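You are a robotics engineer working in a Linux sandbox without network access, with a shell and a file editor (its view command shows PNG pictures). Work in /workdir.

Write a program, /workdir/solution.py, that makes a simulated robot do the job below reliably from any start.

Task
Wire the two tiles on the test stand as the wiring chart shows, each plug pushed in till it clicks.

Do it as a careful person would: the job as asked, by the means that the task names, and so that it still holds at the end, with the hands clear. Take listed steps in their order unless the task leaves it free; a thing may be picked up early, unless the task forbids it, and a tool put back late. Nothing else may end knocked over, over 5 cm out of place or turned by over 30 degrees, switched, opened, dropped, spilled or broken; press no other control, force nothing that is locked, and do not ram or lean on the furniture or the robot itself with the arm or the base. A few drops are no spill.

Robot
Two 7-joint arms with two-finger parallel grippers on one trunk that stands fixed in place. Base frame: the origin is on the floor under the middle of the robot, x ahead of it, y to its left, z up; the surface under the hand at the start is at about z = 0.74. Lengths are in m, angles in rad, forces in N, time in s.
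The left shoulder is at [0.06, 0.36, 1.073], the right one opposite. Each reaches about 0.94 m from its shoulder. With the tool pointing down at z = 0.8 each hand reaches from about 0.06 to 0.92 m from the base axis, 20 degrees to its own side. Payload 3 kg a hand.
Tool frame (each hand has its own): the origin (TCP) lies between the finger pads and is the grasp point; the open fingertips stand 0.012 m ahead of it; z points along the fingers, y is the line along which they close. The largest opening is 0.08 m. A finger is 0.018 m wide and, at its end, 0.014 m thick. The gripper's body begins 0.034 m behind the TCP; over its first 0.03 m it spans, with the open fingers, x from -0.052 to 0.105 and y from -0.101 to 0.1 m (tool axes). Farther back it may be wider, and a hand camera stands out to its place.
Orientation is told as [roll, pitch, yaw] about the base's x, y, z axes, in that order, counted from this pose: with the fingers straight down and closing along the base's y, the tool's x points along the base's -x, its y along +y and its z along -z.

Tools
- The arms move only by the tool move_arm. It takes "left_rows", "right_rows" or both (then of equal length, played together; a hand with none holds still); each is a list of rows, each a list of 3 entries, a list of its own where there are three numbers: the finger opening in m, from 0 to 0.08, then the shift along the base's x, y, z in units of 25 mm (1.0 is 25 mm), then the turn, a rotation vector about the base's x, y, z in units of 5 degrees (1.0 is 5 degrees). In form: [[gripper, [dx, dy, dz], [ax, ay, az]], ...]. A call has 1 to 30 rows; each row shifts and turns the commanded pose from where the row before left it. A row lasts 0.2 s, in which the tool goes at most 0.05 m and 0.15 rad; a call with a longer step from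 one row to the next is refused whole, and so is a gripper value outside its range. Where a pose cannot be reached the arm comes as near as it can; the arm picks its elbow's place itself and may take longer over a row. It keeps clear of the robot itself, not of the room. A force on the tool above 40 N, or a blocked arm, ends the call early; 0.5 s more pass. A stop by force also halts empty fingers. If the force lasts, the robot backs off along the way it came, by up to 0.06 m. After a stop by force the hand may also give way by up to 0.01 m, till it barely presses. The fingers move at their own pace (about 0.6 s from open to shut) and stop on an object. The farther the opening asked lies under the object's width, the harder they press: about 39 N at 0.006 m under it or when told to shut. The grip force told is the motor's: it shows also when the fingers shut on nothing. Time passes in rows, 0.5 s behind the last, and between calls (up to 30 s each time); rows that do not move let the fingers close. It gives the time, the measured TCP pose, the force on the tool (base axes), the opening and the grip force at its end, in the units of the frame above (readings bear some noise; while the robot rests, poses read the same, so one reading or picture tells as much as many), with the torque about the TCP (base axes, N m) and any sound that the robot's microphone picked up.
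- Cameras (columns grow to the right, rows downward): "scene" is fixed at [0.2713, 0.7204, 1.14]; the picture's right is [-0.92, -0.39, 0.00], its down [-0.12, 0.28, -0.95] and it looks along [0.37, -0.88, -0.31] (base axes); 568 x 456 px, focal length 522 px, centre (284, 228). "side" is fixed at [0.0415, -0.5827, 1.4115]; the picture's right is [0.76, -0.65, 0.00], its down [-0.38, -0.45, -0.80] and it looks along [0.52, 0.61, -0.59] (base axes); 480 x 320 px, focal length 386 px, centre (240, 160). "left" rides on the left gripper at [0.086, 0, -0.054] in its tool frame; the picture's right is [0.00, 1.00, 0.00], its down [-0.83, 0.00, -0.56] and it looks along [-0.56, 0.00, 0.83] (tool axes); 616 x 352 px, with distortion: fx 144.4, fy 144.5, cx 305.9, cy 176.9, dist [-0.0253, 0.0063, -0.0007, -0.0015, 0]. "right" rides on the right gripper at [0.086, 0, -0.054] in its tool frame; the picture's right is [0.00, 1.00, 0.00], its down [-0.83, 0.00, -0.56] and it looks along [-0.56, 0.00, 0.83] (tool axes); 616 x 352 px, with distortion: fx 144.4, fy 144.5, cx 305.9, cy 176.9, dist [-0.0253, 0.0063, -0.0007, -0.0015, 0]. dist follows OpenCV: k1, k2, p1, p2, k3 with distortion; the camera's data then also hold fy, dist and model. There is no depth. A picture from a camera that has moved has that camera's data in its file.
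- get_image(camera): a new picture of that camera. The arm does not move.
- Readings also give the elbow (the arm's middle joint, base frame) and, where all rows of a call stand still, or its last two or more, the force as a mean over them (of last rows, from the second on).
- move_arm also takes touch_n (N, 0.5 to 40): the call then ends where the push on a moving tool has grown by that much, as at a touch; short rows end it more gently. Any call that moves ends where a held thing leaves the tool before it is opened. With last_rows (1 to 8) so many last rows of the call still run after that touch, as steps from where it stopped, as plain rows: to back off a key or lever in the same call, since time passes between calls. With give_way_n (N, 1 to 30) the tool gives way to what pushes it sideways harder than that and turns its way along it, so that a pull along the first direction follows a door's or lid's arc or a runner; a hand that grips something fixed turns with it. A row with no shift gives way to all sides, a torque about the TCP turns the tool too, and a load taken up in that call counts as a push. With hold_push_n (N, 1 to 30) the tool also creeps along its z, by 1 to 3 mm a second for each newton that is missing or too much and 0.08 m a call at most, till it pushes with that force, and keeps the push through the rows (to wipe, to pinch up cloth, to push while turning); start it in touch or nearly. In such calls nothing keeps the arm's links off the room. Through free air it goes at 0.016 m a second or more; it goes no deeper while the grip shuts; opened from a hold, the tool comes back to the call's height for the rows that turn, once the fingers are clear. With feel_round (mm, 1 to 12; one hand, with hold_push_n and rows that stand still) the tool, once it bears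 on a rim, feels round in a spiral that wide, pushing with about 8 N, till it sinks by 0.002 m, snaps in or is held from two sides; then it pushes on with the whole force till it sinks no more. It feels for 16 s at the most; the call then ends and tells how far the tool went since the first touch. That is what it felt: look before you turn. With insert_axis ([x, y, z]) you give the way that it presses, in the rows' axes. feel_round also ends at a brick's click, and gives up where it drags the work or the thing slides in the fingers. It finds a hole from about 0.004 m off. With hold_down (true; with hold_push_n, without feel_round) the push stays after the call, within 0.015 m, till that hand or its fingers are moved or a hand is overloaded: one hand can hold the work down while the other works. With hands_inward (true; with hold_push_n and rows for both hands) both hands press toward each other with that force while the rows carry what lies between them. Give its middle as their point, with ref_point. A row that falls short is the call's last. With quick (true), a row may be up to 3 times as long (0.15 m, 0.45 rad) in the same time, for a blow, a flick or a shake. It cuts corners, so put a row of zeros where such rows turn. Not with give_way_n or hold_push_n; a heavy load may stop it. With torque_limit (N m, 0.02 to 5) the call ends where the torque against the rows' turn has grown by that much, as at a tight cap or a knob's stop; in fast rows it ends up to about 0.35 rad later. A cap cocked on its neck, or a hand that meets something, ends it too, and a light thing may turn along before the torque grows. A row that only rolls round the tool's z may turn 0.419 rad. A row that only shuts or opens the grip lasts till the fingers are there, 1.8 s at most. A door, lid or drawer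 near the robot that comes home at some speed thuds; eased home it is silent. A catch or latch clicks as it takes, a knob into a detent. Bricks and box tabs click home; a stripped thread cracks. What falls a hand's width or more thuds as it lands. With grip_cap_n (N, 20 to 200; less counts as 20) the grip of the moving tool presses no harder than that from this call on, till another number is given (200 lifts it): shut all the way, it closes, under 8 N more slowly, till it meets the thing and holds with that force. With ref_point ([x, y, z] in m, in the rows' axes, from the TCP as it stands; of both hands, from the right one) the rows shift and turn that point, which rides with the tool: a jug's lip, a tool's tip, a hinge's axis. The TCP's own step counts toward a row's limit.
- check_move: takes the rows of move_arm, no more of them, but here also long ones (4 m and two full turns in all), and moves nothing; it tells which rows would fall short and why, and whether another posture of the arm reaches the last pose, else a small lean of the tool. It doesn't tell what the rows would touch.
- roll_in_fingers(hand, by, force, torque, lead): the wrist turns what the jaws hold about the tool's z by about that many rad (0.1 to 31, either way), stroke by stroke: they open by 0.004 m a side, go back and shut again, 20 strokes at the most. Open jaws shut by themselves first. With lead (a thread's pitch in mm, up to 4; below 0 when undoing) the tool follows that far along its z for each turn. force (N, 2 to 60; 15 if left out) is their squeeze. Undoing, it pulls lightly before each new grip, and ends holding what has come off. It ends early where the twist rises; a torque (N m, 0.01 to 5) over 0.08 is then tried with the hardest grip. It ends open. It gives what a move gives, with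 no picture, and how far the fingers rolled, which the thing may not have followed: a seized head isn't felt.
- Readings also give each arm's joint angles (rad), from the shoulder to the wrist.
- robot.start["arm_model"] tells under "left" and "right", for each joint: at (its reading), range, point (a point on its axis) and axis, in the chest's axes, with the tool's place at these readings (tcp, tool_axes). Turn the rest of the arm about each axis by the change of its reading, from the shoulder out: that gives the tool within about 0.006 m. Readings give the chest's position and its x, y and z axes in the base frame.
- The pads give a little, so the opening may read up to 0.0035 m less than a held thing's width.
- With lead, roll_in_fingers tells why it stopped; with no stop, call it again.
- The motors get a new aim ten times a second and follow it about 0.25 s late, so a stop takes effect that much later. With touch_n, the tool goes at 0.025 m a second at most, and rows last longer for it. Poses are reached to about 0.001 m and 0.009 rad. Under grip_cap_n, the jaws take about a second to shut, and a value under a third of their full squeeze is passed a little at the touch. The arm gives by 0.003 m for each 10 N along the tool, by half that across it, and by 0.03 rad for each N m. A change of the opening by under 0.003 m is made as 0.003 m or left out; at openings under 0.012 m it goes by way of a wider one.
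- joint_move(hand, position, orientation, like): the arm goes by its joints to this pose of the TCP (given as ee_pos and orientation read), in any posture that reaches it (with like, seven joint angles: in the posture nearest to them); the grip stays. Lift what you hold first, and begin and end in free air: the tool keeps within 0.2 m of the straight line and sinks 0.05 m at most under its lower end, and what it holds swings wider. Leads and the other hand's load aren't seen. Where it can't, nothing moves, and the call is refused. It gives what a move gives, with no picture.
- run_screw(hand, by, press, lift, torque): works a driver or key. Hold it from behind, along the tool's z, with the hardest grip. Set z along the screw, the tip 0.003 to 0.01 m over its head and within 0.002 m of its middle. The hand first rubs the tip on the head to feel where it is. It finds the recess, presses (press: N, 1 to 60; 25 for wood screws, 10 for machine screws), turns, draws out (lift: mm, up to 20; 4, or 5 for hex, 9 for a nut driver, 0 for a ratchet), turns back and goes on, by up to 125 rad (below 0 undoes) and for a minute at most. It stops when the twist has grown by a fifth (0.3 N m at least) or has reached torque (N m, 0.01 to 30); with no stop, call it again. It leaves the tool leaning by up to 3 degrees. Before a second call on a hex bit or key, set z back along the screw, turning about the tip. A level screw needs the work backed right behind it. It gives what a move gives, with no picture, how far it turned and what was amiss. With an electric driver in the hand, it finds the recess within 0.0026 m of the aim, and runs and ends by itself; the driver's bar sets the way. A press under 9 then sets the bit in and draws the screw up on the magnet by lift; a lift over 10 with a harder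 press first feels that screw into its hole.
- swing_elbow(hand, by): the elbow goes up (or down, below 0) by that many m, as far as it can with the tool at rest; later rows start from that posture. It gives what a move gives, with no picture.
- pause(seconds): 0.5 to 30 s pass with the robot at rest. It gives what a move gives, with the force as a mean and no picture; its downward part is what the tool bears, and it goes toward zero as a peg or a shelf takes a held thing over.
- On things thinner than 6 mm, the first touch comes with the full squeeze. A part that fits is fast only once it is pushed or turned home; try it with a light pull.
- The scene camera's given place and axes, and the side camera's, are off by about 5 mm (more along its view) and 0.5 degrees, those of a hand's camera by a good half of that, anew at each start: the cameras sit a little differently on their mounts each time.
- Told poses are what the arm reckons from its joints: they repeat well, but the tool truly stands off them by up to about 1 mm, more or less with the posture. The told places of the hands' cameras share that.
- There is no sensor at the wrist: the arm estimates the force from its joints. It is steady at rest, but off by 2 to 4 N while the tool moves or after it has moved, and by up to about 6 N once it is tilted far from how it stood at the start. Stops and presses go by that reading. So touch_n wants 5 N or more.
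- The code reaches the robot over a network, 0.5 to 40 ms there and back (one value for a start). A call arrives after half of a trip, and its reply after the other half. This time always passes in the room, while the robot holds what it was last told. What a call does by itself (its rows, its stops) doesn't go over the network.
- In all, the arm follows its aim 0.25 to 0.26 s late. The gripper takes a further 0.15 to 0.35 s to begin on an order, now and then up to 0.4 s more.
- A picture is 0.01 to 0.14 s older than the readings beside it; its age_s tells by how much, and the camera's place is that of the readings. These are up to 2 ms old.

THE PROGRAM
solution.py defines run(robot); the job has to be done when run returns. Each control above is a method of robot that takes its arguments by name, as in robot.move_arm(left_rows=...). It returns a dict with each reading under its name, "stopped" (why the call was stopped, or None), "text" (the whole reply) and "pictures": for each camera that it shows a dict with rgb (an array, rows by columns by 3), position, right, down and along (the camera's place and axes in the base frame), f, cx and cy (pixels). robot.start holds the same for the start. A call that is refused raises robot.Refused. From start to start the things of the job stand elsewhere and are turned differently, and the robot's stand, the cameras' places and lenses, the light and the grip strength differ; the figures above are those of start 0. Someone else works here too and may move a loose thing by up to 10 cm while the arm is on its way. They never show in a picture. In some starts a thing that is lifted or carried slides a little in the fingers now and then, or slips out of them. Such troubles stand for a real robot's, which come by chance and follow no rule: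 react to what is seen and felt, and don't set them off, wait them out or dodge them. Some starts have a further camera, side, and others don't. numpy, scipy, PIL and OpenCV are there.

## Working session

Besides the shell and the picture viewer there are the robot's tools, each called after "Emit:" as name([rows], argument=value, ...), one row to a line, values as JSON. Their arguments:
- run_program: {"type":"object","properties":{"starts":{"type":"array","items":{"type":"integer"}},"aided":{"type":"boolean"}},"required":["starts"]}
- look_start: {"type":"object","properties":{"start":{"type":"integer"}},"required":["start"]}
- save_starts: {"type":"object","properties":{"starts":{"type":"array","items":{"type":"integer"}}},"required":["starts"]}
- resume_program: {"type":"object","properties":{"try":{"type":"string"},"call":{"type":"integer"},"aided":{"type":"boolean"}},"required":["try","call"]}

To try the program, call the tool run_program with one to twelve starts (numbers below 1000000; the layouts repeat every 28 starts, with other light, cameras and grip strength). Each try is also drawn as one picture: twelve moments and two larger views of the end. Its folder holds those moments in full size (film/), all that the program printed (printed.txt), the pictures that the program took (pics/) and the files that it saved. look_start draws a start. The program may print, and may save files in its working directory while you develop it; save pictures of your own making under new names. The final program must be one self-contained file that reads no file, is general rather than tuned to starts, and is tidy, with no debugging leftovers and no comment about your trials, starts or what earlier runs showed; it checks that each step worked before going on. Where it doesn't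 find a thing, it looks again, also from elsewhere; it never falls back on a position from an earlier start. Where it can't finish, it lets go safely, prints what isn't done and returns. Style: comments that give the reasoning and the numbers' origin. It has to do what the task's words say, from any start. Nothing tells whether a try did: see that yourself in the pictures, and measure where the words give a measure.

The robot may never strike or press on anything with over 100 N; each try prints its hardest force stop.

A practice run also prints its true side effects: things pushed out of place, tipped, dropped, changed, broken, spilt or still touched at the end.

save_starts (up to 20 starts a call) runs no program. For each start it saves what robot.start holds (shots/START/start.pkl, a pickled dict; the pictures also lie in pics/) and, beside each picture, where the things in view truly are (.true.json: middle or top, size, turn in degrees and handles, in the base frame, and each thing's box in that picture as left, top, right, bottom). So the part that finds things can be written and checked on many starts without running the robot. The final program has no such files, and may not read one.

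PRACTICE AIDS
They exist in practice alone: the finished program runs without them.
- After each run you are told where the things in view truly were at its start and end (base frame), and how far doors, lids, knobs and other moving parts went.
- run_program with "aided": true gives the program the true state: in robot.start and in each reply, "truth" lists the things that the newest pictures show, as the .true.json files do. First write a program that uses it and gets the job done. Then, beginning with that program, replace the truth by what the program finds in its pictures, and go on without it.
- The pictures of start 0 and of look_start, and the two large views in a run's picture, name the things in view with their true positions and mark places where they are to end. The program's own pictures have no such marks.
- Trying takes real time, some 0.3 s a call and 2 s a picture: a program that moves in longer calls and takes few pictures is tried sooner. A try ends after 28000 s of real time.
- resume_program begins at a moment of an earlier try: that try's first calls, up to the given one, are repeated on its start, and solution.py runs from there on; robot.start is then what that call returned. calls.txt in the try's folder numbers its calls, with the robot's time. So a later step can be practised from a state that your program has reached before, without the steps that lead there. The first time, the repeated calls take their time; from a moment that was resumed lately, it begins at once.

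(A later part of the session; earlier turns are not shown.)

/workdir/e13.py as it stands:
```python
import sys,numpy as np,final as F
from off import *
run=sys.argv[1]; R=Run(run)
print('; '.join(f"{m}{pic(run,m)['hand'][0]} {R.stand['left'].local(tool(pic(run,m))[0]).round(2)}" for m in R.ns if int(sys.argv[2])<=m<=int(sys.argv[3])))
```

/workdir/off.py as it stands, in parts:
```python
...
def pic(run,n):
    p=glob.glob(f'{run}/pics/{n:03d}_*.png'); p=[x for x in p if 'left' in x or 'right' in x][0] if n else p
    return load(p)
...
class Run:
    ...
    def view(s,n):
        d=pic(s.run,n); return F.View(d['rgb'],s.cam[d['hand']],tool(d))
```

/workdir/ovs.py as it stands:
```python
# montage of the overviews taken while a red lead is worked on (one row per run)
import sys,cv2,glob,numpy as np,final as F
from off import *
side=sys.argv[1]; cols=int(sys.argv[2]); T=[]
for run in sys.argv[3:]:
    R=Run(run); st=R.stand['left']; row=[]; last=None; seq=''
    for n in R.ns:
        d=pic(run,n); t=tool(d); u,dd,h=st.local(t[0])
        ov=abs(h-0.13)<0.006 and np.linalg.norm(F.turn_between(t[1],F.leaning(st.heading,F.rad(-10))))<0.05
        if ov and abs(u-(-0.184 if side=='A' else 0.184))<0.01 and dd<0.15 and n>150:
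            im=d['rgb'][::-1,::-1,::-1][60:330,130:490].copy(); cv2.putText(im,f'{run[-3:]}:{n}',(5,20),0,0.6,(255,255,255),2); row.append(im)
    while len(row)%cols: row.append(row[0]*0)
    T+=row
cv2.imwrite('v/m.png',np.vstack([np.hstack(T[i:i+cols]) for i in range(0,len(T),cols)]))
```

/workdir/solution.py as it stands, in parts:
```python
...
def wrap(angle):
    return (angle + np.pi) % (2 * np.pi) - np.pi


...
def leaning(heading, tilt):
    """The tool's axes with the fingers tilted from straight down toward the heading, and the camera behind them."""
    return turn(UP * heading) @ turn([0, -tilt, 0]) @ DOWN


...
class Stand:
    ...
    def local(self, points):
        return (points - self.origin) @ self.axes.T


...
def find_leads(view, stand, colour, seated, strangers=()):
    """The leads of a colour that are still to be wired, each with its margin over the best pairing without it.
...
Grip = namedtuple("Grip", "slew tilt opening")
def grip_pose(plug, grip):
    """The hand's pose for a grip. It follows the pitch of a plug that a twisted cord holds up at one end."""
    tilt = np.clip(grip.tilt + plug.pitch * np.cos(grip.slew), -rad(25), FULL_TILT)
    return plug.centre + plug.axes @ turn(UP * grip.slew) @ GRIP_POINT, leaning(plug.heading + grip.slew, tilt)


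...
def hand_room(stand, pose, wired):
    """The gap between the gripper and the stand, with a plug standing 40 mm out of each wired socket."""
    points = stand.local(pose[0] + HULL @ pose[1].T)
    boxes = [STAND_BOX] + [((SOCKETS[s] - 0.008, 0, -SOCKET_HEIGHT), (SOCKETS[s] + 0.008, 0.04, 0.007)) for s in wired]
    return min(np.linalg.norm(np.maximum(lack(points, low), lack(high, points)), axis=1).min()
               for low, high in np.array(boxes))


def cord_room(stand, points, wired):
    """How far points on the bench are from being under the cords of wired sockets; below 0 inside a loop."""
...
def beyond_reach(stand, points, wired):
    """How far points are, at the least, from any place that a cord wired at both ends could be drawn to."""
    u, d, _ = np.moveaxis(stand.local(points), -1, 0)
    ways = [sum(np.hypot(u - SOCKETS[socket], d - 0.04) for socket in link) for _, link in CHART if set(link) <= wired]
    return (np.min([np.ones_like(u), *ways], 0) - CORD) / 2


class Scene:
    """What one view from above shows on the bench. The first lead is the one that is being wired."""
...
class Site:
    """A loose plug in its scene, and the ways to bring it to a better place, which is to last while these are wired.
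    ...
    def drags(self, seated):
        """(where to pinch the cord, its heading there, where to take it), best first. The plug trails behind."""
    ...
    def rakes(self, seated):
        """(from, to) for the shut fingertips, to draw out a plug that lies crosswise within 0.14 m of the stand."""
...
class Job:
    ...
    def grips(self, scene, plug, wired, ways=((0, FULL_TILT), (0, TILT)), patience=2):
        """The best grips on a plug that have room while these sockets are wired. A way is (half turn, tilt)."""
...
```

Emit:
run_program(starts=[280,281,282,285,290,293,294,272,275])

```text
start 280: the program ran to its end; ended at 584 s after 396 calls; force stops 0; side effects: none; picture: runs/042_start280/film.png
truly, at the start (base frame, m): power lead middle [0.429, 0.149, 0.743]; power plug middle [0.491, 0.235, 0.747], turned -63.0 degrees; power plug middle [0.535, 0.149, 0.747], turned -63.0 degrees; data lead middle [0.515, 0.081, 0.743]; data plug middle [0.609, 0.142, 0.747], turned -88.0 degrees; data plug middle [0.612, 0.046, 0.747], turned -88.0 degrees; data lead middle [0.504, -0.097, 0.743]; data plug middle [0.604, -0.056, 0.747], turned -94.0 degrees; data plug middle [0.597, -0.152, 0.747], turned -94.0 degrees; power lead middle [0.516, -0.362, 0.743]; power plug middle [0.585, -0.282, 0.747], turned -68.0 degrees; power plug middle [0.622, -0.371, 0.747], turned -68.0 degrees; thumb nut middle [0.52, 0.418, 0.747], turned -90.0 degrees; thumb nut middle [0.59, 0.418, 0.747], turned -90.0 degrees; tile test stand middle [0.731, -0.058, 0.801], turned -97.0 degrees; buzzer middle [0.59, 0.48, 0.753], turned -90.0 degrees
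truly, at the end (base frame, m): power lead middle [0.61, 0.051, 0.789]; power plug middle [0.68, -0.006, 0.802], turned -98.0 degrees; power plug middle [0.695, 0.108, 0.802], turned -95.0 degrees; data lead middle [0.612, 0.067, 0.785]; data plug middle [0.704, 0.169, 0.802], turned -95.0 degrees; data plug middle [0.676, -0.05, 0.802], turned -99.0 degrees; data lead middle [0.592, -0.039, 0.786]; data plug middle [0.689, 0.046, 0.802], turned -97.0 degrees; data plug middle [0.663, -0.147, 0.802], turned -99.0 degrees; power lead middle [0.572, -0.138, 0.782]; power plug middle [0.654, -0.209, 0.802], turned 83.0 degrees; power plug middle [0.668, -0.094, 0.802], turned 83.0 degrees; thumb nut middle [0.52, 0.418, 0.747], turned -90.0 degrees; controller card middle [0.518, 0.48, 0.747], turned -90.0 degrees; buzzer middle [0.59, 0.48, 0.753], turned -90.0 degrees; thumb nut middle [0.59, 0.418, 0.747], turned -90.0 degrees
All four leads clicked home.

start 281: the program ran to its end; ended at 757 s after 464 calls; force stops 0; side effects: none; picture: runs/042_start281/film.png
truly, at the start (base frame, m): power lead middle [0.525, 0.283, 0.743]; power plug middle [0.631, 0.283, 0.747], turned -117.0 degrees; power plug middle [0.588, 0.198, 0.747], turned -117.0 degrees; data lead middle [0.449, -0.023, 0.744]; data plug middle [0.554, 0.003, 0.747], turned -102.0 degrees; data plug middle [0.533, -0.091, 0.747], turned -103.0 degrees; data lead middle [0.5, -0.08, 0.743]; data plug middle [0.606, -0.062, 0.747], turned -107.0 degrees; data plug middle [0.579, -0.154, 0.747], turned -107.0 degrees; power lead middle [0.501, -0.25, 0.743]; power plug middle [0.607, -0.262, 0.747], turned -123.0 degrees; power plug middle [0.554, -0.342, 0.747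], turned -123.0 degrees; thumb nut middle [0.59, 0.418, 0.747], turned -90.0 degrees; thumb nut middle [0.52, 0.418, 0.747], turned -90.0 degrees; buzzer middle [0.59, 0.48, 0.753], turned -90.0 degrees; buzzer holder middle [0.59, 0.48, 0.745], turned -90.0 degrees
truly, at the end (base frame, m): power lead middle [0.618, 0.115, 0.8]; power plug middle [0.681, 0.029, 0.802], turned -85.0 degrees; power plug middle [0.666, 0.144, 0.802], turned -83.0 degrees; data lead middle [0.597, 0.087, 0.786]; data plug middle [0.662, 0.205, 0.802], turned -82.0 degrees; data plug middle [0.687, -0.014, 0.802], turned -86.0 degrees; data lead middle [0.603, -0.024, 0.786]; data plug middle [0.676, 0.082, 0.802], turned -82.0 degrees; data plug middle [0.698, -0.111, 0.802], turned -85.0 degrees; power lead middle [0.619, -0.114, 0.782]; power plug middle [0.702, -0.173, 0.801], turned -85.0 degrees; power plug middle [0.69, -0.059, 0.802], turned -83.0 degrees; thumb nut middle [0.52, 0.418, 0.747], turned -90.0 degrees; controller card middle [0.518, 0.48, 0.747], turned -90.0 degrees; buzzer middle [0.59, 0.48, 0.753], turned -90.0 degrees; thumb nut middle [0.59, 0.418, 0.747], turned -90.0 degrees
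All four leads clicked home.

start 282: the program ran to its end; ended at 1376 s after 978 calls; force stops 0; side effects: none; picture: runs/042_start282/film.png
truly, at the start (base frame, m): power lead middle [0.432, 0.231, 0.743]; power plug middle [0.49, 0.32, 0.747], turned -60.0 degrees; power plug middle [0.538, 0.237, 0.747], turned -60.0 degrees; data lead middle [0.474, 0.104, 0.743]; data plug middle [0.571, 0.15, 0.747], turned -91.0 degrees; data plug middle [0.57, 0.054, 0.747], turned -91.0 degrees; data lead middle [0.4, 0.02, 0.744]; data plug middle [0.496, 0.07, 0.747], turned -89.0 degrees; data plug middle [0.497, -0.026, 0.747], turned -89.0 degrees; power lead middle [0.592, -0.31, 0.743]; power plug middle [0.68, -0.252, 0.747], turned -83.0 degrees; power plug middle [0.691, -0.347, 0.747], turned -83.0 degrees; tile test stand middle [0.68, 0.042, 0.801], turned -85.0 degrees; thumb nut middle [0.47, 0.468, 0.747], turned -90.0 degrees; thumb nut middle [0.54, 0.468, 0.747], turned -90.0 degrees; controller card middle [0.468, 0.53, 0.747], turned -90.0 degrees
truly, at the end (base frame, m): power lead middle [0.537, 0.127, 0.785]; power plug middle [0.619, 0.081, 0.802], turned -86.0 degrees; power plug middle [0.608, 0.195, 0.801], turned -82.0 degrees; data lead middle [0.54, 0.141, 0.779]; data plug middle [0.605, 0.258, 0.802], turned -84.0 degrees; data plug middle [0.625, 0.037, 0.802], turned -87.0 degrees; data lead middle [0.542, 0.027, 0.779]; data plug middle [0.616, 0.134, 0.802], turned -82.0 degrees; data plug middle [0.634, -0.06, 0.802], turned -86.0 degrees; power lead middle [0.537, 0.004, 0.777]; power plug middle [0.56, -0.087, 0.752], turned 75.0 degrees; power plug middle [0.627, -0.007, 0.801], turned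 -71.0 degrees; thumb nut middle [0.47, 0.468, 0.747], turned -90.0 degrees; thumb nut middle [0.54, 0.468, 0.747], turned -90.0 degrees; controller card middle [0.468, 0.53, 0.747], turned -90.0 degrees; buzzer middle [0.54, 0.53, 0.753], turned -90.0 degrees
driver 5V B - tile B 5V: neither hand can get at the plug or its cord
driver 5V B - tile B 5V: neither hand can get at the plug or its cord
driver 5V B - tile B 5V: neither hand can get at the plug or its cord
driver 5V B - tile B 5V: neither hand can get at the plug or its cord
driver 5V B - tile B 5V: neither hand can get at the plug or its cord
driver 5V B - tile B 5V: neither hand can get at the plug or its cord
driver 5V B - tile B 5V: neither hand can get at the plug or its cord
driver 5V B - tile B 5V: neither hand can get at the plug or its cord
driver 5V B - tile B 5V: neither hand can get at the plug or its cord
driver 5V B - tile B 5V: neither hand can get at the plug or its cord
driver 5V B - tile B 5V: neither hand can get at the plug or its cord
driver 5V B - tile B 5V: neither hand can get at the plug or its cord
driver 5V B - tile B 5V: neither hand can get at the plug or its cord
driver 5V B - tile B 5V: neither hand can get at the plug or its cord
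driver 5V B - tile B 5V: neither hand can get at the plug or its cord
driver 5V B - tile B 5V: neither hand can get at the plug or its cord
driver 5V B - tile B 5V: neither hand can get at the plug or its cord
driver 5V B - tile B 5V: neither hand can get at the plug or its cord
driver 5V B - tile B 5V: neither hand can get at the plug or its cord
driver 5V B - tile B 5V: neither hand can get at the plug or its cord
driver 5V B - tile B 5V: neither hand can get at the plug or its cord
driver 5V B - tile B 5V: neither hand can get at the plug or its cord
driver 5V B - tile B 5V: neither hand can get at the plug or its cord
driver 5V B - tile B 5V: neither hand can get at the plug or its cord
driver 5V B - tile B 5V: neither hand can get at the plug or its cord
driver 5V B - tile B 5V: neither hand can get at the plug or its cord
driver 5V B - tile B 5V: neither hand can get at the plug or its cord
driver 5V B - tile B 5V: neither hand can get at the plug or its cord
Not wired: driver 5V B - tile B 5V

start 285: the program ran to its end; ended at 841 s after 527 calls; force stops 0; side effects: none; picture: runs/042_start285/film.png
truly, at the start (base frame, m): power lead middle [0.614, 0.253, 0.743]; power plug middle [0.712, 0.293, 0.747], turned -95.0 degrees; power plug middle [0.704, 0.197, 0.747], turned -95.0 degrees; data lead middle [0.497, 0.021, 0.743]; data plug middle [0.599, 0.056, 0.747], turned -97.0 degrees; data plug middle [0.587, -0.039, 0.747], turned -97.0 degrees; data lead middle [0.527, -0.16, 0.743]; data plug middle [0.604, -0.086, 0.747], turned -72.0 degrees; data plug middle [0.633, -0.177, 0.747], turned -72.0 degrees; power lead middle [0.461, -0.295, 0.743]; power plug middle [0.562, -0.264, 0.747], turned -100.0 degrees; power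 plug middle [0.545, -0.359, 0.747], turned -100.0 degrees; thumb nut middle [0.59, 0.368, 0.747], turned -90.0 degrees; tile test stand middle [0.756, -0.078, 0.801], turned -91.0 degrees; thumb nut middle [0.52, 0.368, 0.747], turned -90.0 degrees; buzzer middle [0.59, 0.43, 0.753], turned -90.0 degrees
truly, at the end (base frame, m): power lead middle [0.607, 0.026, 0.804]; power plug middle [0.699, -0.033, 0.801], turned 88.0 degrees; power plug middle [0.703, 0.083, 0.802], turned 89.0 degrees; data lead middle [0.624, 0.035, 0.785]; data plug middle [0.706, 0.144, 0.802], turned -89.0 degrees; data plug middle [0.701, -0.076, 0.802], turned -93.0 degrees; data lead middle [0.617, -0.074, 0.784]; data plug middle [0.703, 0.02, 0.802], turned -89.0 degrees; data plug middle [0.699, -0.174, 0.802], turned -93.0 degrees; power lead middle [0.619, -0.164, 0.788]; power plug middle [0.695, -0.236, 0.802], turned -93.0 degrees; power plug middle [0.697, -0.121, 0.801], turned -91.0 degrees; controller card middle [0.518, 0.43, 0.747], turned -90.0 degrees; thumb nut middle [0.52, 0.368, 0.747], turned -90.0 degrees; red dot matrix block middle [0.518, 0.495, 0.747], turned -80.0 degrees; buzzer middle [0.59, 0.43, 0.753], turned -90.0 degrees
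tile A 5V - driver 5V A: the fingers did not close on the plug alone
tile A 5V - driver 5V A: the plug sits askew in the fingers
tile A 5V - driver 5V A: the plug sits askew in the fingers
tile A 5V - driver 5V A: the plug sits askew in the fingers
All four leads clicked home.

start 290: the program ran to its end; ended at 628 s after 421 calls; force stops 0; side effects: none; picture: runs/042_start290/film.png
truly, at the start (base frame, m): power lead middle [0.542, 0.247, 0.743]; power plug middle [0.612, 0.328, 0.747], turned -68.0 degrees; power plug middle [0.648, 0.239, 0.747], turned -68.0 degrees; data lead middle [0.556, 0.086, 0.743]; data plug middle [0.644, 0.148, 0.747], turned -81.0 degrees; data plug middle [0.659, 0.053, 0.747], turned -81.0 degrees; data lead middle [0.575, -0.096, 0.743]; data plug middle [0.67, -0.047, 0.747], turned -89.0 degrees; data plug middle [0.672, -0.143, 0.747], turned -89.0 degrees; power lead middle [0.634, -0.297, 0.743]; power plug middle [0.727, -0.246, 0.747], turned -88.0 degrees; power plug middle [0.731, -0.341, 0.747], turned -88.0 degrees; thumb nut middle [0.57, 0.468, 0.747], turned -90.0 degrees
truly, at the end (base frame, m): power lead middle [0.653, 0.143, 0.789]; power plug middle [0.735, 0.098, 0.802], turned -87.0 degrees; power plug middle [0.725, 0.212, 0.802], turned -82.0 degrees; data lead middle [0.653, 0.156, 0.786]; data plug middle [0.722, 0.274, 0.802], turned -83.0 degrees; data plug middle [0.742, 0.054, 0.802], turned -87.0 degrees; data lead middle [0.67, 0.05, 0.776]; data plug middle [0.751, -0.043, 0.802], turned -87.0 degrees; data plug middle [0.732, 0.151, 0.802], turned -84.0 degrees; power lead middle [0.66, -0.05, 0.799]; power plug middle [0.755, -0.106, 0.802], turned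 98.0 degrees; power plug middle [0.744, 0.009, 0.802], turned 91.0 degrees; thumb nut middle [0.57, 0.468, 0.747], turned -90.0 degrees; controller card middle [0.568, 0.53, 0.747], turned -90.0 degrees; thumb nut middle [0.64, 0.468, 0.747], turned -90.0 degrees; buzzer middle [0.64, 0.53, 0.753], turned -90.0 degrees
All four leads clicked home.

start 293: the program ran to its end; ended at 530 s after 367 calls; force stops 1, the hardest at 40 N; side effects: none; picture: runs/042_start293/film.png
truly, at the start (base frame, m): power lead middle [0.52, 0.184, 0.743]; power plug middle [0.619, 0.222, 0.747], turned -96.0 degrees; power plug middle [0.609, 0.126, 0.747], turned -96.0 degrees; data lead middle [0.531, 0.054, 0.743]; data plug middle [0.639, 0.05, 0.747], turned -119.0 degrees; data plug middle [0.593, -0.034, 0.747], turned -119.0 degrees; data lead middle [0.537, -0.182, 0.743]; data plug middle [0.629, -0.14, 0.747], turned -86.0 degrees; data plug middle [0.637, -0.236, 0.747], turned -85.0 degrees; power lead middle [0.474, -0.29, 0.743]; power plug middle [0.568, -0.242, 0.747], turned -90.0 degrees; power plug middle [0.569, -0.338, 0.747], turned -90.0 degrees; thumb nut middle [0.57, 0.368, 0.747], turned -90.0 degrees; thumb nut middle [0.64, 0.368, 0.747], turned -90.0 degrees; controller card middle [0.568, 0.43, 0.747], turned -90.0 degrees; buzzer middle [0.64, 0.43, 0.753], turned -90.0 degrees
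truly, at the end (base frame, m): power lead middle [0.634, -0.049, 0.789]; power plug middle [0.718, -0.092, 0.802], turned -84.0 degrees; power plug middle [0.703, 0.021, 0.802], turned -80.0 degrees; data lead middle [0.633, -0.035, 0.784]; data plug middle [0.697, 0.083, 0.802], turned -80.0 degrees; data plug middle [0.725, -0.135, 0.802], turned -85.0 degrees; data lead middle [0.641, -0.14, 0.784]; data plug middle [0.713, -0.039, 0.802], turned -82.0 degrees; data plug middle [0.737, -0.233, 0.802], turned -84.0 degrees; power lead middle [0.644, -0.251, 0.787]; power plug middle [0.728, -0.18, 0.802], turned -82.0 degrees; power plug middle [0.743, -0.295, 0.802], turned -83.0 degrees; controller card middle [0.568, 0.43, 0.747], turned -90.0 degrees; sign surround middle [0.48, 0.535, 0.752], turned -90.0 degrees; thumb nut middle [0.57, 0.368, 0.747], turned -90.0 degrees; red dot matrix block middle [0.568, 0.495, 0.747], turned -80.0 degrees
All four leads clicked home.

start 294: the program ran to its end; ended at 1537 s after 1024 calls; force stops 0; side effects: none; picture: runs/042_start294/film.png
truly, at the start (base frame, m): power lead middle [0.48, 0.23, 0.743]; power plug middle [0.558, 0.302, 0.747], turned -74.0 degrees; power plug middle [0.585, 0.21, 0.747], turned -74.0 degrees; data lead middle [0.49, 0.109, 0.743]; data plug middle [0.594, 0.138, 0.747], turned -101.0 degrees; data plug middle [0.576, 0.043, 0.747], turned -101.0 degrees; data lead middle [0.511, -0.083, 0.743]; data plug middle [0.604, -0.03, 0.747], turned -87.0 degrees; data plug middle [0.61, -0.126, 0.747], turned -87.0 degrees; power lead middle [0.558, -0.353, 0.743]; power plug middle [0.611, -0.261, 0.747], turned -57.0 degrees; power plug middle [0.664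, -0.341, 0.747], turned -57.0 degrees; tile test stand middle [0.71, 0.069, 0.801], turned -89.0 degrees; thumb nut middle [0.47, 0.468, 0.747], turned -90.0 degrees; wiring chart middle [0.879, 0.02, 0.898], turned -90.0 degrees
truly, at the end (base frame, m): power lead middle [0.571, 0.169, 0.791]; power plug middle [0.652, 0.113, 0.802], turned -91.0 degrees; power plug middle [0.65, 0.227, 0.802], turned -86.0 degrees; data lead middle [0.574, 0.177, 0.784]; data plug middle [0.65, 0.289, 0.802], turned -86.0 degrees; data plug middle [0.655, 0.069, 0.802], turned -91.0 degrees; data lead middle [0.582, 0.07, 0.781]; data plug middle [0.657, -0.029, 0.802], turned -90.0 degrees; data plug middle [0.653, 0.166, 0.802], turned -88.0 degrees; power lead middle [0.561, 0.052, 0.767]; power plug middle [0.654, 0.025, 0.801], turned 89.0 degrees; power plug middle [0.591, -0.03, 0.747], turned 40.0 degrees; thumb nut middle [0.47, 0.468, 0.747], turned -90.0 degrees; thumb nut middle [0.54, 0.468, 0.747], turned -90.0 degrees; controller card middle [0.468, 0.53, 0.747], turned -90.0 degrees; buzzer middle [0.54, 0.53, 0.753], turned -90.0 degrees
driver 5V B - tile B 5V: the right hand was held up on its way
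driver 5V B - tile B 5V: neither hand can get at the plug or its cord
driver 5V B - tile B 5V: neither hand can get at the plug or its cord
driver 5V B - tile B 5V: neither hand can get at the plug or its cord
driver 5V B - tile B 5V: neither hand can get at the plug or its cord
driver 5V B - tile B 5V: neither hand can get at the plug or its cord
driver 5V B - tile B 5V: neither hand can get at the plug or its cord
driver 5V B - tile B 5V: neither hand can get at the plug or its cord
driver 5V B - tile B 5V: neither hand can get at the plug or its cord
driver 5V B - tile B 5V: neither hand can get at the plug or its cord
driver 5V B - tile B 5V: neither hand can get at the plug or its cord
driver 5V B - tile B 5V: neither hand can get at the plug or its cord
driver 5V B - tile B 5V: neither hand can get at the plug or its cord
driver 5V B - tile B 5V: neither hand can get at the plug or its cord
driver 5V B - tile B 5V: neither hand can get at the plug or its cord
driver 5V B - tile B 5V: neither hand can get at the plug or its cord
driver 5V B - tile B 5V: neither hand can get at the plug or its cord
driver 5V B - tile B 5V: neither hand can get at the plug or its cord
driver 5V B - tile B 5V: neither hand can get at the plug or its cord
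driver 5V B - tile B 5V: neither hand can get at the plug or its cord
driver 5V B - tile B 5V: neither hand can get at the plug or its cord
driver 5V B - tile B 5V: neither hand can get at the plug or its cord
driver 5V B - tile B 5V: neither hand can get at the plug or its cord
driver 5V B - tile B 5V: neither hand can get at the plug or its cord
driver 5V B - tile B 5V: neither hand can get at the plug or its cord
driver 5V B - tile B 5V: neither hand can get at the plug or its cord
driver 5V B - tile B 5V: neither hand can get at the plug or its cord
Not wired: driver 5V B - tile B 5V

start 272: the program ran to its end; ended at 575 s after 384 calls; force stops 0; side effects: none; picture: runs/042_start272/film.png
truly, at the start (base frame, m): power lead middle [0.418, 0.228, 0.743]; power plug middle [0.523, 0.24, 0.747], turned -110.0 degrees; power plug middle [0.49, 0.15, 0.747], turned -110.0 degrees; data lead middle [0.505, 0.078, 0.743]; data plug middle [0.612, 0.088, 0.747], turned -111.0 degrees; data plug middle [0.577, -0.002, 0.747], turned -111.0 degrees; data lead middle [0.524, -0.193, 0.743]; data plug middle [0.599, -0.115, 0.747], turned -70.0 degrees; data plug middle [0.631, -0.205, 0.747], turned -70.0 degrees; power lead middle [0.549, -0.317, 0.743]; power plug middle [0.648, -0.278, 0.747], turned -95.0 degrees; power plug middle [0.639, -0.374, 0.747], turned -95.0 degrees; thumb nut middle [0.52, 0.418, 0.747], turned -90.0 degrees; thumb nut middle [0.59, 0.418, 0.747], turned -90.0 degrees; tile test stand middle [0.745, -0.033, 0.801], turned -92.0 degrees; controller card middle [0.518, 0.48, 0.747], turned -90.0 degrees
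truly, at the end (base frame, m): power lead middle [0.612, 0.065, 0.79]; power plug middle [0.689, 0.014, 0.802], turned -94.0 degrees; power plug middle [0.692, 0.128, 0.802], turned -89.0 degrees; data lead middle [0.613, 0.082, 0.786]; data plug middle [0.696, 0.19, 0.802], turned -89.0 degrees; data plug middle [0.689, -0.03, 0.802], turned -94.0 degrees; data lead middle [0.618, -0.025, 0.777]; data plug middle [0.687, -0.128, 0.802], turned -94.0 degrees; data plug middle [0.693, 0.067, 0.802], turned -91.0 degrees; power lead middle [0.616, -0.108, 0.789]; power plug middle [0.683, -0.19, 0.802], turned -93.0 degrees; power plug middle [0.687, -0.075, 0.802], turned -91.0 degrees; thumb nut middle [0.52, 0.418, 0.747], turned -90.0 degrees; controller card middle [0.518, 0.48, 0.747], turned -90.0 degrees; buzzer middle [0.59, 0.48, 0.753], turned -90.0 degrees; thumb nut middle [0.59, 0.418, 0.747], turned -90.0 degrees
All four leads clicked home.

start 275: the program ran to its end; ended at 567 s after 399 calls; force stops 0; side effects: none; picture: runs/042_start275/film.png
truly, at the start (base frame, m): power lead middle [0.524, 0.274, 0.743]; power plug middle [0.63, 0.271, 0.747], turned -119.0 degrees; power plug middle [0.584, 0.186, 0.747], turned -118.0 degrees; data lead middle [0.555, 0.071, 0.743]; data plug middle [0.639, 0.139, 0.747], turned -77.0 degrees; data plug middle [0.66, 0.045, 0.747], turned -77.0 degrees; data lead middle [0.547, -0.115, 0.743]; data plug middle [0.62, -0.036, 0.747], turned -69.0 degrees; data plug middle [0.654, -0.126, 0.747], turned -69.0 degrees; power lead middle [0.608, -0.335, 0.743]; power plug middle [0.667, -0.247, 0.747], turned -61.0 degrees; power plug middle [0.714, -0.33, 0.747], turned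 -61.0 degrees; tile test stand middle [0.772, -0.004, 0.801], turned -86.0 degrees; wiring chart middle [0.963, -0.025, 0.898], turned -87.0 degrees
truly, at the end (base frame, m): power lead middle [0.631, 0.086, 0.789]; power plug middle [0.712, 0.037, 0.802], turned -88.0 degrees; power plug middle [0.705, 0.151, 0.802], turned -85.0 degrees; data lead middle [0.633, 0.097, 0.782]; data plug middle [0.703, 0.213, 0.802], turned -85.0 degrees; data plug middle [0.717, -0.007, 0.802], turned -88.0 degrees; data lead middle [0.633, -0.012, 0.784]; data plug middle [0.711, 0.09, 0.802], turned -85.0 degrees; data plug middle [0.724, -0.105, 0.802], turned -89.0 degrees; power lead middle [0.632, -0.107, 0.789]; power plug middle [0.726, -0.167, 0.802], turned 101.0 degrees; power plug middle [0.719, -0.052, 0.802], turned 94.0 degrees; thumb nut middle [0.57, 0.468, 0.747], turned -90.0 degrees; controller card middle [0.568, 0.53, 0.747], turned -90.0 degrees; thumb nut middle [0.64, 0.468, 0.747], turned -90.0 degrees; buzzer middle [0.64, 0.53, 0.753], turned -90.0 degrees
All four leads clicked home.
```

```bash
cd /workdir && cmp solution.py old/final042.py && export OMP_NUM_THREADS=1 && python3 e13.py runs/042_start282 345 480 && python3 e13.py runs/042_start294 325 520
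```

```text
353r [0.18 0.14 0.13]; 357r [ 0.39 -0.02  0.08]; 360r [ 0.39 -0.02  0.01]; 371r [0.18 0.14 0.13]; 375r [0.27 0.06 0.02]; 384r [0.18 0.14 0.13]; 388r [0.07 0.13 0.08]; 391r [0.07 0.13 0.01]; 396r [0.07 0.05 0.06]; 424r [0.18 0.14 0.13]; 427r [0.31 0.14 0.13]; 430r [0.18 0.23 0.13]; 433r [0.05 0.14 0.13]; 436r [0.32 0.23 0.13]; 440l [-0.06  0.22  0.13]; 444r [0.18 0.14 0.13]; 448r [0.31 0.14 0.13]; 451r [0.18 0.23 0.13]; 454r [0.05 0.14 0.13]; 457r [0.32 0.23 0.13]; 461l [-0.06  0.23  0.13]; 465r [0.18 0.14 0.13]; 468r [0.31 0.14 0.13]; 471r [0.18 0.23 0.13]; 475r [0.05 0.14 0.13]; 478r [0.32 0.23 0.13]
339r [0.18 0.13 0.13]; 342r [0.31 0.13 0.13]; 346r [0.41 0.02 0.08]; 349r [0.41 0.01 0.  ]; 359r [0.18 0.13 0.13]; 363r [0.31 0.06 0.08]; 366r [0.31 0.06 0.  ]; 376r [0.18 0.13 0.13]; 380r [0.05 0.16 0.08]; 383r [0.05 0.16 0.  ]; 389r [0.07 0.05 0.06]; 416r [0.18 0.13 0.13]; 419r [0.31 0.13 0.13]; 422r [0.18 0.22 0.13]; 426r [0.1  0.12 0.08]; 429r [0.1  0.12 0.  ]; 435r [0.18 0.13 0.13]; 439r [0.31 0.13 0.13]; 442r [0.18 0.22 0.13]; 446l [0.05 0.14 0.13]; 450l [0.1  0.13 0.08]; 453l [0.1  0.13 0.  ]; 464r [0.18 0.13 0.13]; 467r [0.31 0.13 0.13]; 470r [0.18 0.22 0.13]; 474l [0.05 0.13 0.13]; 479l [-0.01  0.13  0.02]; 488r [0.18 0.13 0.13]; 491r [0.31 0.13 0.13]; 494r [0.18 0.22 0.13]; 498l [0.05 0.13 0.13]; 503r [0.32 0.22 0.13]; 507l [-0.06  0.22  0.13]; 511r [0.18 0.13 0.13]; 514r [0.31 0.13 0.13]; 517r [0.18 0.22 0.13]
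```

```bash
cd /workdir && cat > crp.py <<'E'
import sys,cv2,glob,numpy as np
cols=int(sys.argv[1]); T=[]
for a in sys.argv[2:]:
    run,ns=a.split(':')
    for n in ns.split(','):
        p=glob.glob(f'runs/{run}/pics/{int(n):03d}_*.png')[0]; im=cv2.imread(p)[::-1,::-1][60:330,110:510].copy()
        cv2.putText(im,f'{run[-3:]}:{n}',(5,20),0,0.6,(255,255,255),2); T.append(im)
while len(T)%cols: T.append(T[0]*0)
cv2.imwrite('v/m.png',np.vstack([np.hstack(T[i:i+cols]) for i in range(0,len(T),cols)]))
E
python3 crp.py 4 042_start282:353,371,384,433 042_start294:339,359,376,416,446,474,498,429
```

```text
(no output)
```

View /workdir/v/m.png

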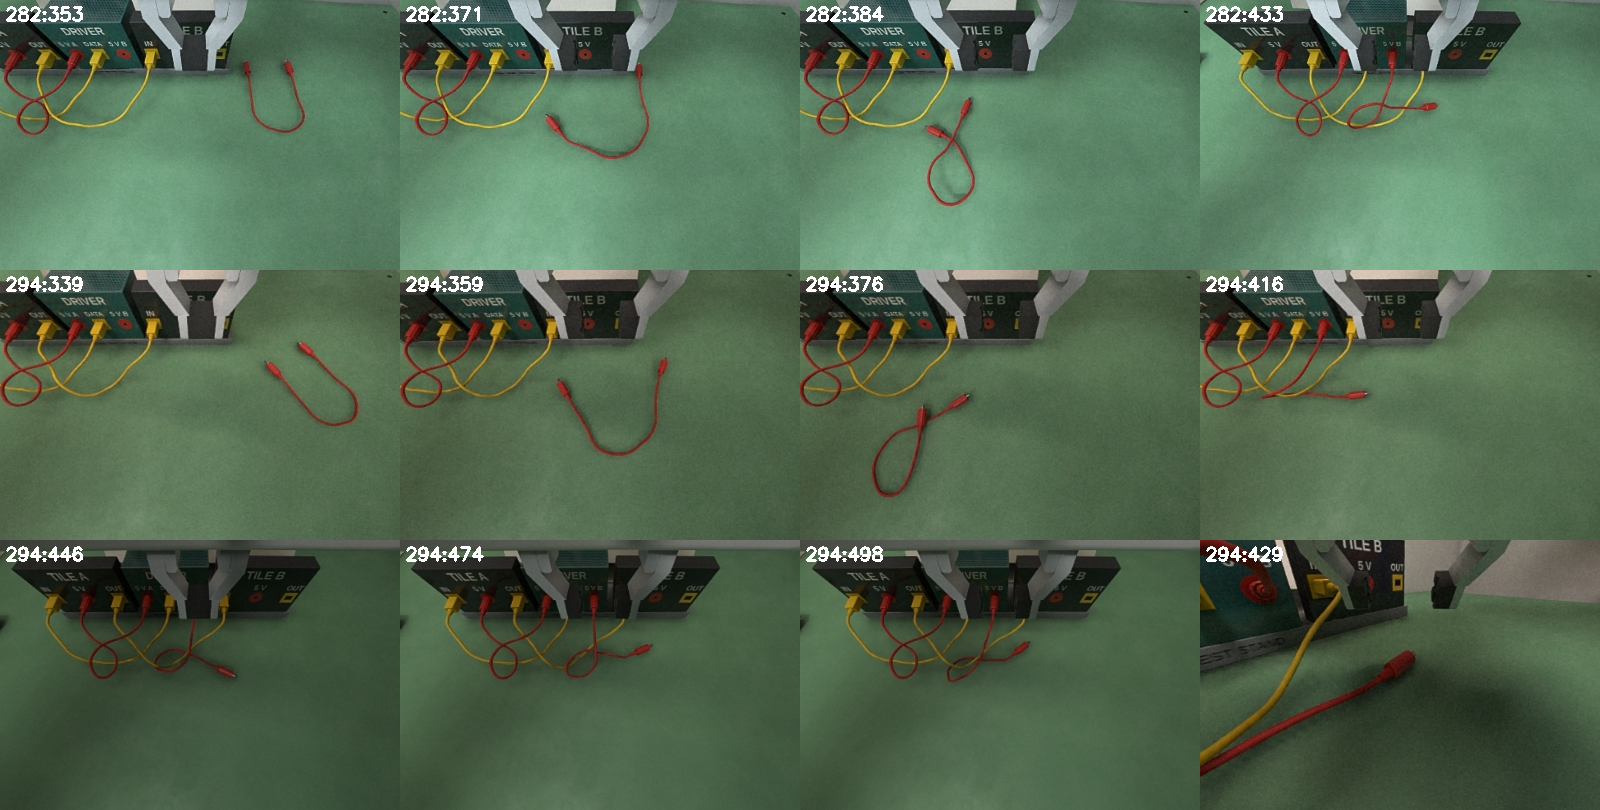

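```bash
cd /workdir && cat > e17.py <<'E'
import sys,numpy as np,final as F
from numpy import radians as rad
from off import *
class J(F.Job):
    def __init__(s,st): s.stand=st; s.reached_for=[]
run=sys.argv[1]; R=Run(run); W=set(F.SOCKETS)-{'tile B OUT','tile B 5V'}
for n in map(int,sys.argv[2:]):
    st=R.stand[pic(run,n)['hand']]; v=R.view(n); j=J(st)
    L=F.find_leads(v,st,'red',W); lead=[l for l in L if l.ends[1].socket=='driver 5V B']
    if not lead: print(n,'no lead',L); continue
    lead=lead[0]; sc=F.Scene(v,st,[lead]+F.find_leads(v,st,'yellow',W)); p=lead.ends[0]
    f=lambda p:f"{st.local(p.centre)[0]:+.3f} {st.local(p.centre)[1]:.3f} {np.degrees(F.wrap(p.heading-st.heading)):+4.0f}"
    site=F.Site(sc,lead,p,W,'tile B 5V')
    print(n,f(p),'margin',round(lead.margin,1),'cost',round(lead.cost,1),'cordroom',F.cord_room(st,p.centre,W).round(3),'grips',len(j.grips(sc,p,W,list(F.product((0,np.pi),(F.TILT,0))))),'rakes',[st.local(a)[:2].round(3).tolist() for a,b in site.rakes(W)])
    print('   room',{(fl,round(np.degrees(t))):[round(1e3*F.hand_room(st,F.grip_pose(p,F.Grip(rad(fl+s),t,0.03)),W)) for s in(-48,-36,0,36,48)] for fl in(0,180) for t in(F.FULL_TILT,0)})
    print('   path',st.local(site.path[:30:4])[:,:2].round(3).tolist())
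    for a,h,b in site.drags(W)[:4]:
        hd=st.heading+np.arctan(np.tan(h-st.heading)); pose=(np.r_[a[:2],F.TABLE+0.012],F.leaning(hd,0))
        print('   drag',st.local(a)[:2].round(3),round(np.degrees(hd-st.heading)),'room',round(F.hand_room(st,pose,W),3),'reach',F.beyond_reach(st,a,W).round(3))
E
export OMP_NUM_THREADS=1; python3 e17.py runs/042_start282 424 433; python3 e17.py runs/042_start294 416 474 498; grep -n "^TILT\|^FULL_TILT\|^LEAST_TILT\|^CORD_GAP\|^TUG\|^STRIDE" solution.py
```

```text
424 +0.114 0.081  -83 margin 20.5 cost 39.5 cordroom 0.024 grips 0 rakes []
   room {(0, 27): [0, 0, 0, 0, 0], (0, 0): [0, 0, 0, 0, 0], (180, 27): [4, 0, 0, 0, 0], (180, 0): [0, 0, 0, 0, 0]}
   path [[0.082, 0.081], [0.062, 0.081], [0.042, 0.081], [0.022, 0.08], [0.003, 0.076], [-0.005, 0.058], [-0.005, 0.038], [-0.004, 0.019]]
   drag [0.067 0.081] 89 room 0.0 reach -0.042
   drag [0.057 0.081] 89 room 0.0 reach -0.043
   drag [0.047 0.081] 89 room 0.0 reach -0.045
   drag [0.037 0.081] 89 room 0.0 reach -0.045
433 +0.115 0.081  -83 margin 5.9 cost 54.1 cordroom 0.026 grips 0 rakes []
   room {(0, 27): [0, 0, 0, 0, 0], (0, 0): [0, 0, 0, 0, 0], (180, 27): [5, 0, 0, 0, 0], (180, 0): [0, 0, 0, 0, 0]}
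   path [[0.087, 0.081], [0.067, 0.081], [0.047, 0.081], [0.028, 0.077], [0.025, 0.058], [0.032, 0.039], [0.038, 0.02], [0.041, 0.0]]
   drag [0.072 0.081] 89 room 0.0 reach -0.041
   drag [0.062 0.081] 89 room 0.0 reach -0.043
   drag [0.052 0.081] 89 room 0.0 reach -0.044
   drag [0.042 0.081] 86 room 0.0 reach -0.045
416 +0.102 0.118  -82 margin 23.8 cost 36.2 cordroom 0.035 grips 6 rakes []
   room {(0, 27): [0, 0, 0, 6, 24], (0, 0): [0, 5, 0, 0, 5], (180, 27): [41, 29, 0, 0, 0], (180, 0): [21, 9, 0, 0, 3]}
   path [[0.07, 0.119], [0.05, 0.119], [0.03, 0.116], [0.011, 0.113], [-0.009, 0.108], [-0.022, 0.094], [-0.023, 0.074], [-0.017, 0.055]]
   drag [0.055 0.119] 89 room 0.0 reach -0.022
   drag [0.045 0.118] 85 room 0.0 reach -0.024
   drag [0.035 0.117] 82 room 0.0 reach -0.026
   drag [0.025 0.115] 82 room 0.0 reach -0.028
474 +0.140 0.082  -66 margin 31.2 cost 28.8 cordroom 0.049 grips 0 rakes [[0.132, 0.051]]
   room {(0, 27): [0, 0, 0, 0, 11], (0, 0): [0, 0, 0, 0, 0], (180, 27): [0, 0, 0, 0, 0], (180, 0): [0, 0, 0, 0, 0]}
   path [[0.115, 0.091], [0.095, 0.095], [0.076, 0.091], [0.056, 0.085], [0.037, 0.081], [0.017, 0.084], [0.001, 0.095], [-0.009, 0.112]]
   drag [0.1   0.095] -86 room 0.0 reach -0.022
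   drag [0.09  0.095] 82 room 0.0 reach -0.027
   drag [0.081 0.092] 74 room 0.0 reach -0.032
   drag [0.071 0.089] 74 room 0.0 reach -0.036
498 +0.097 0.078  -51 margin 15.7 cost 44.3 cordroom 0.008 grips 0 rakes []
   room {(0, 27): [0, 0, 0, 13, 18], (0, 0): [0, 0, 0, 0, 0], (180, 27): [0, 0, 0, 0, 0], (180, 0): [0, 0, 0, 0, 0]}
   path [[0.076, 0.094], [0.057, 0.102], [0.038, 0.103], [0.02, 0.095], [0.019, 0.076], [0.026, 0.057], [0.031, 0.038], [0.036, 0.018]]
   drag [0.062 0.101] -73 room 0.0 reach -0.031
   drag [0.053 0.103] -84 room 0.0 reach -0.032
   drag [0.043 0.103] 88 room 0.0 reach -0.033
   drag [0.033 0.102] 77 room 0.0 reach -0.035
474:STRIDE = 0.005          # the step in which cords are followed; a step over bare mat costs 2
619:TUG = 9                     # a touch that ends a move: twice the error of the force reading while the tool moves
620:CORD_GAP = 0.024            # the opening through which a cord slips even at 45 degrees to the 18 mm wide pads
806:LEAST_TILT, TILT, FULL_TILT = rad([21, 23, 27])
```

```bash
cd /workdir && export OMP_NUM_THREADS=1; sed -i 's/\[60:330,130:490\]/[70:290,170:450]/' ovs.py; python3 ovs.py A 6 runs/042_start281 runs/042_start285 && cp v/m.png v/m1.png && python3 ovs.py B 6 runs/042_start280 runs/042_start290 runs/042_start275 && python3 -c "
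import cv2,numpy as np
cv2.imwrite('v/m.png',np.vstack([cv2.imread('v/m1.png'),cv2.imread('v/m.png')]))"
```

```text
(no output)
```

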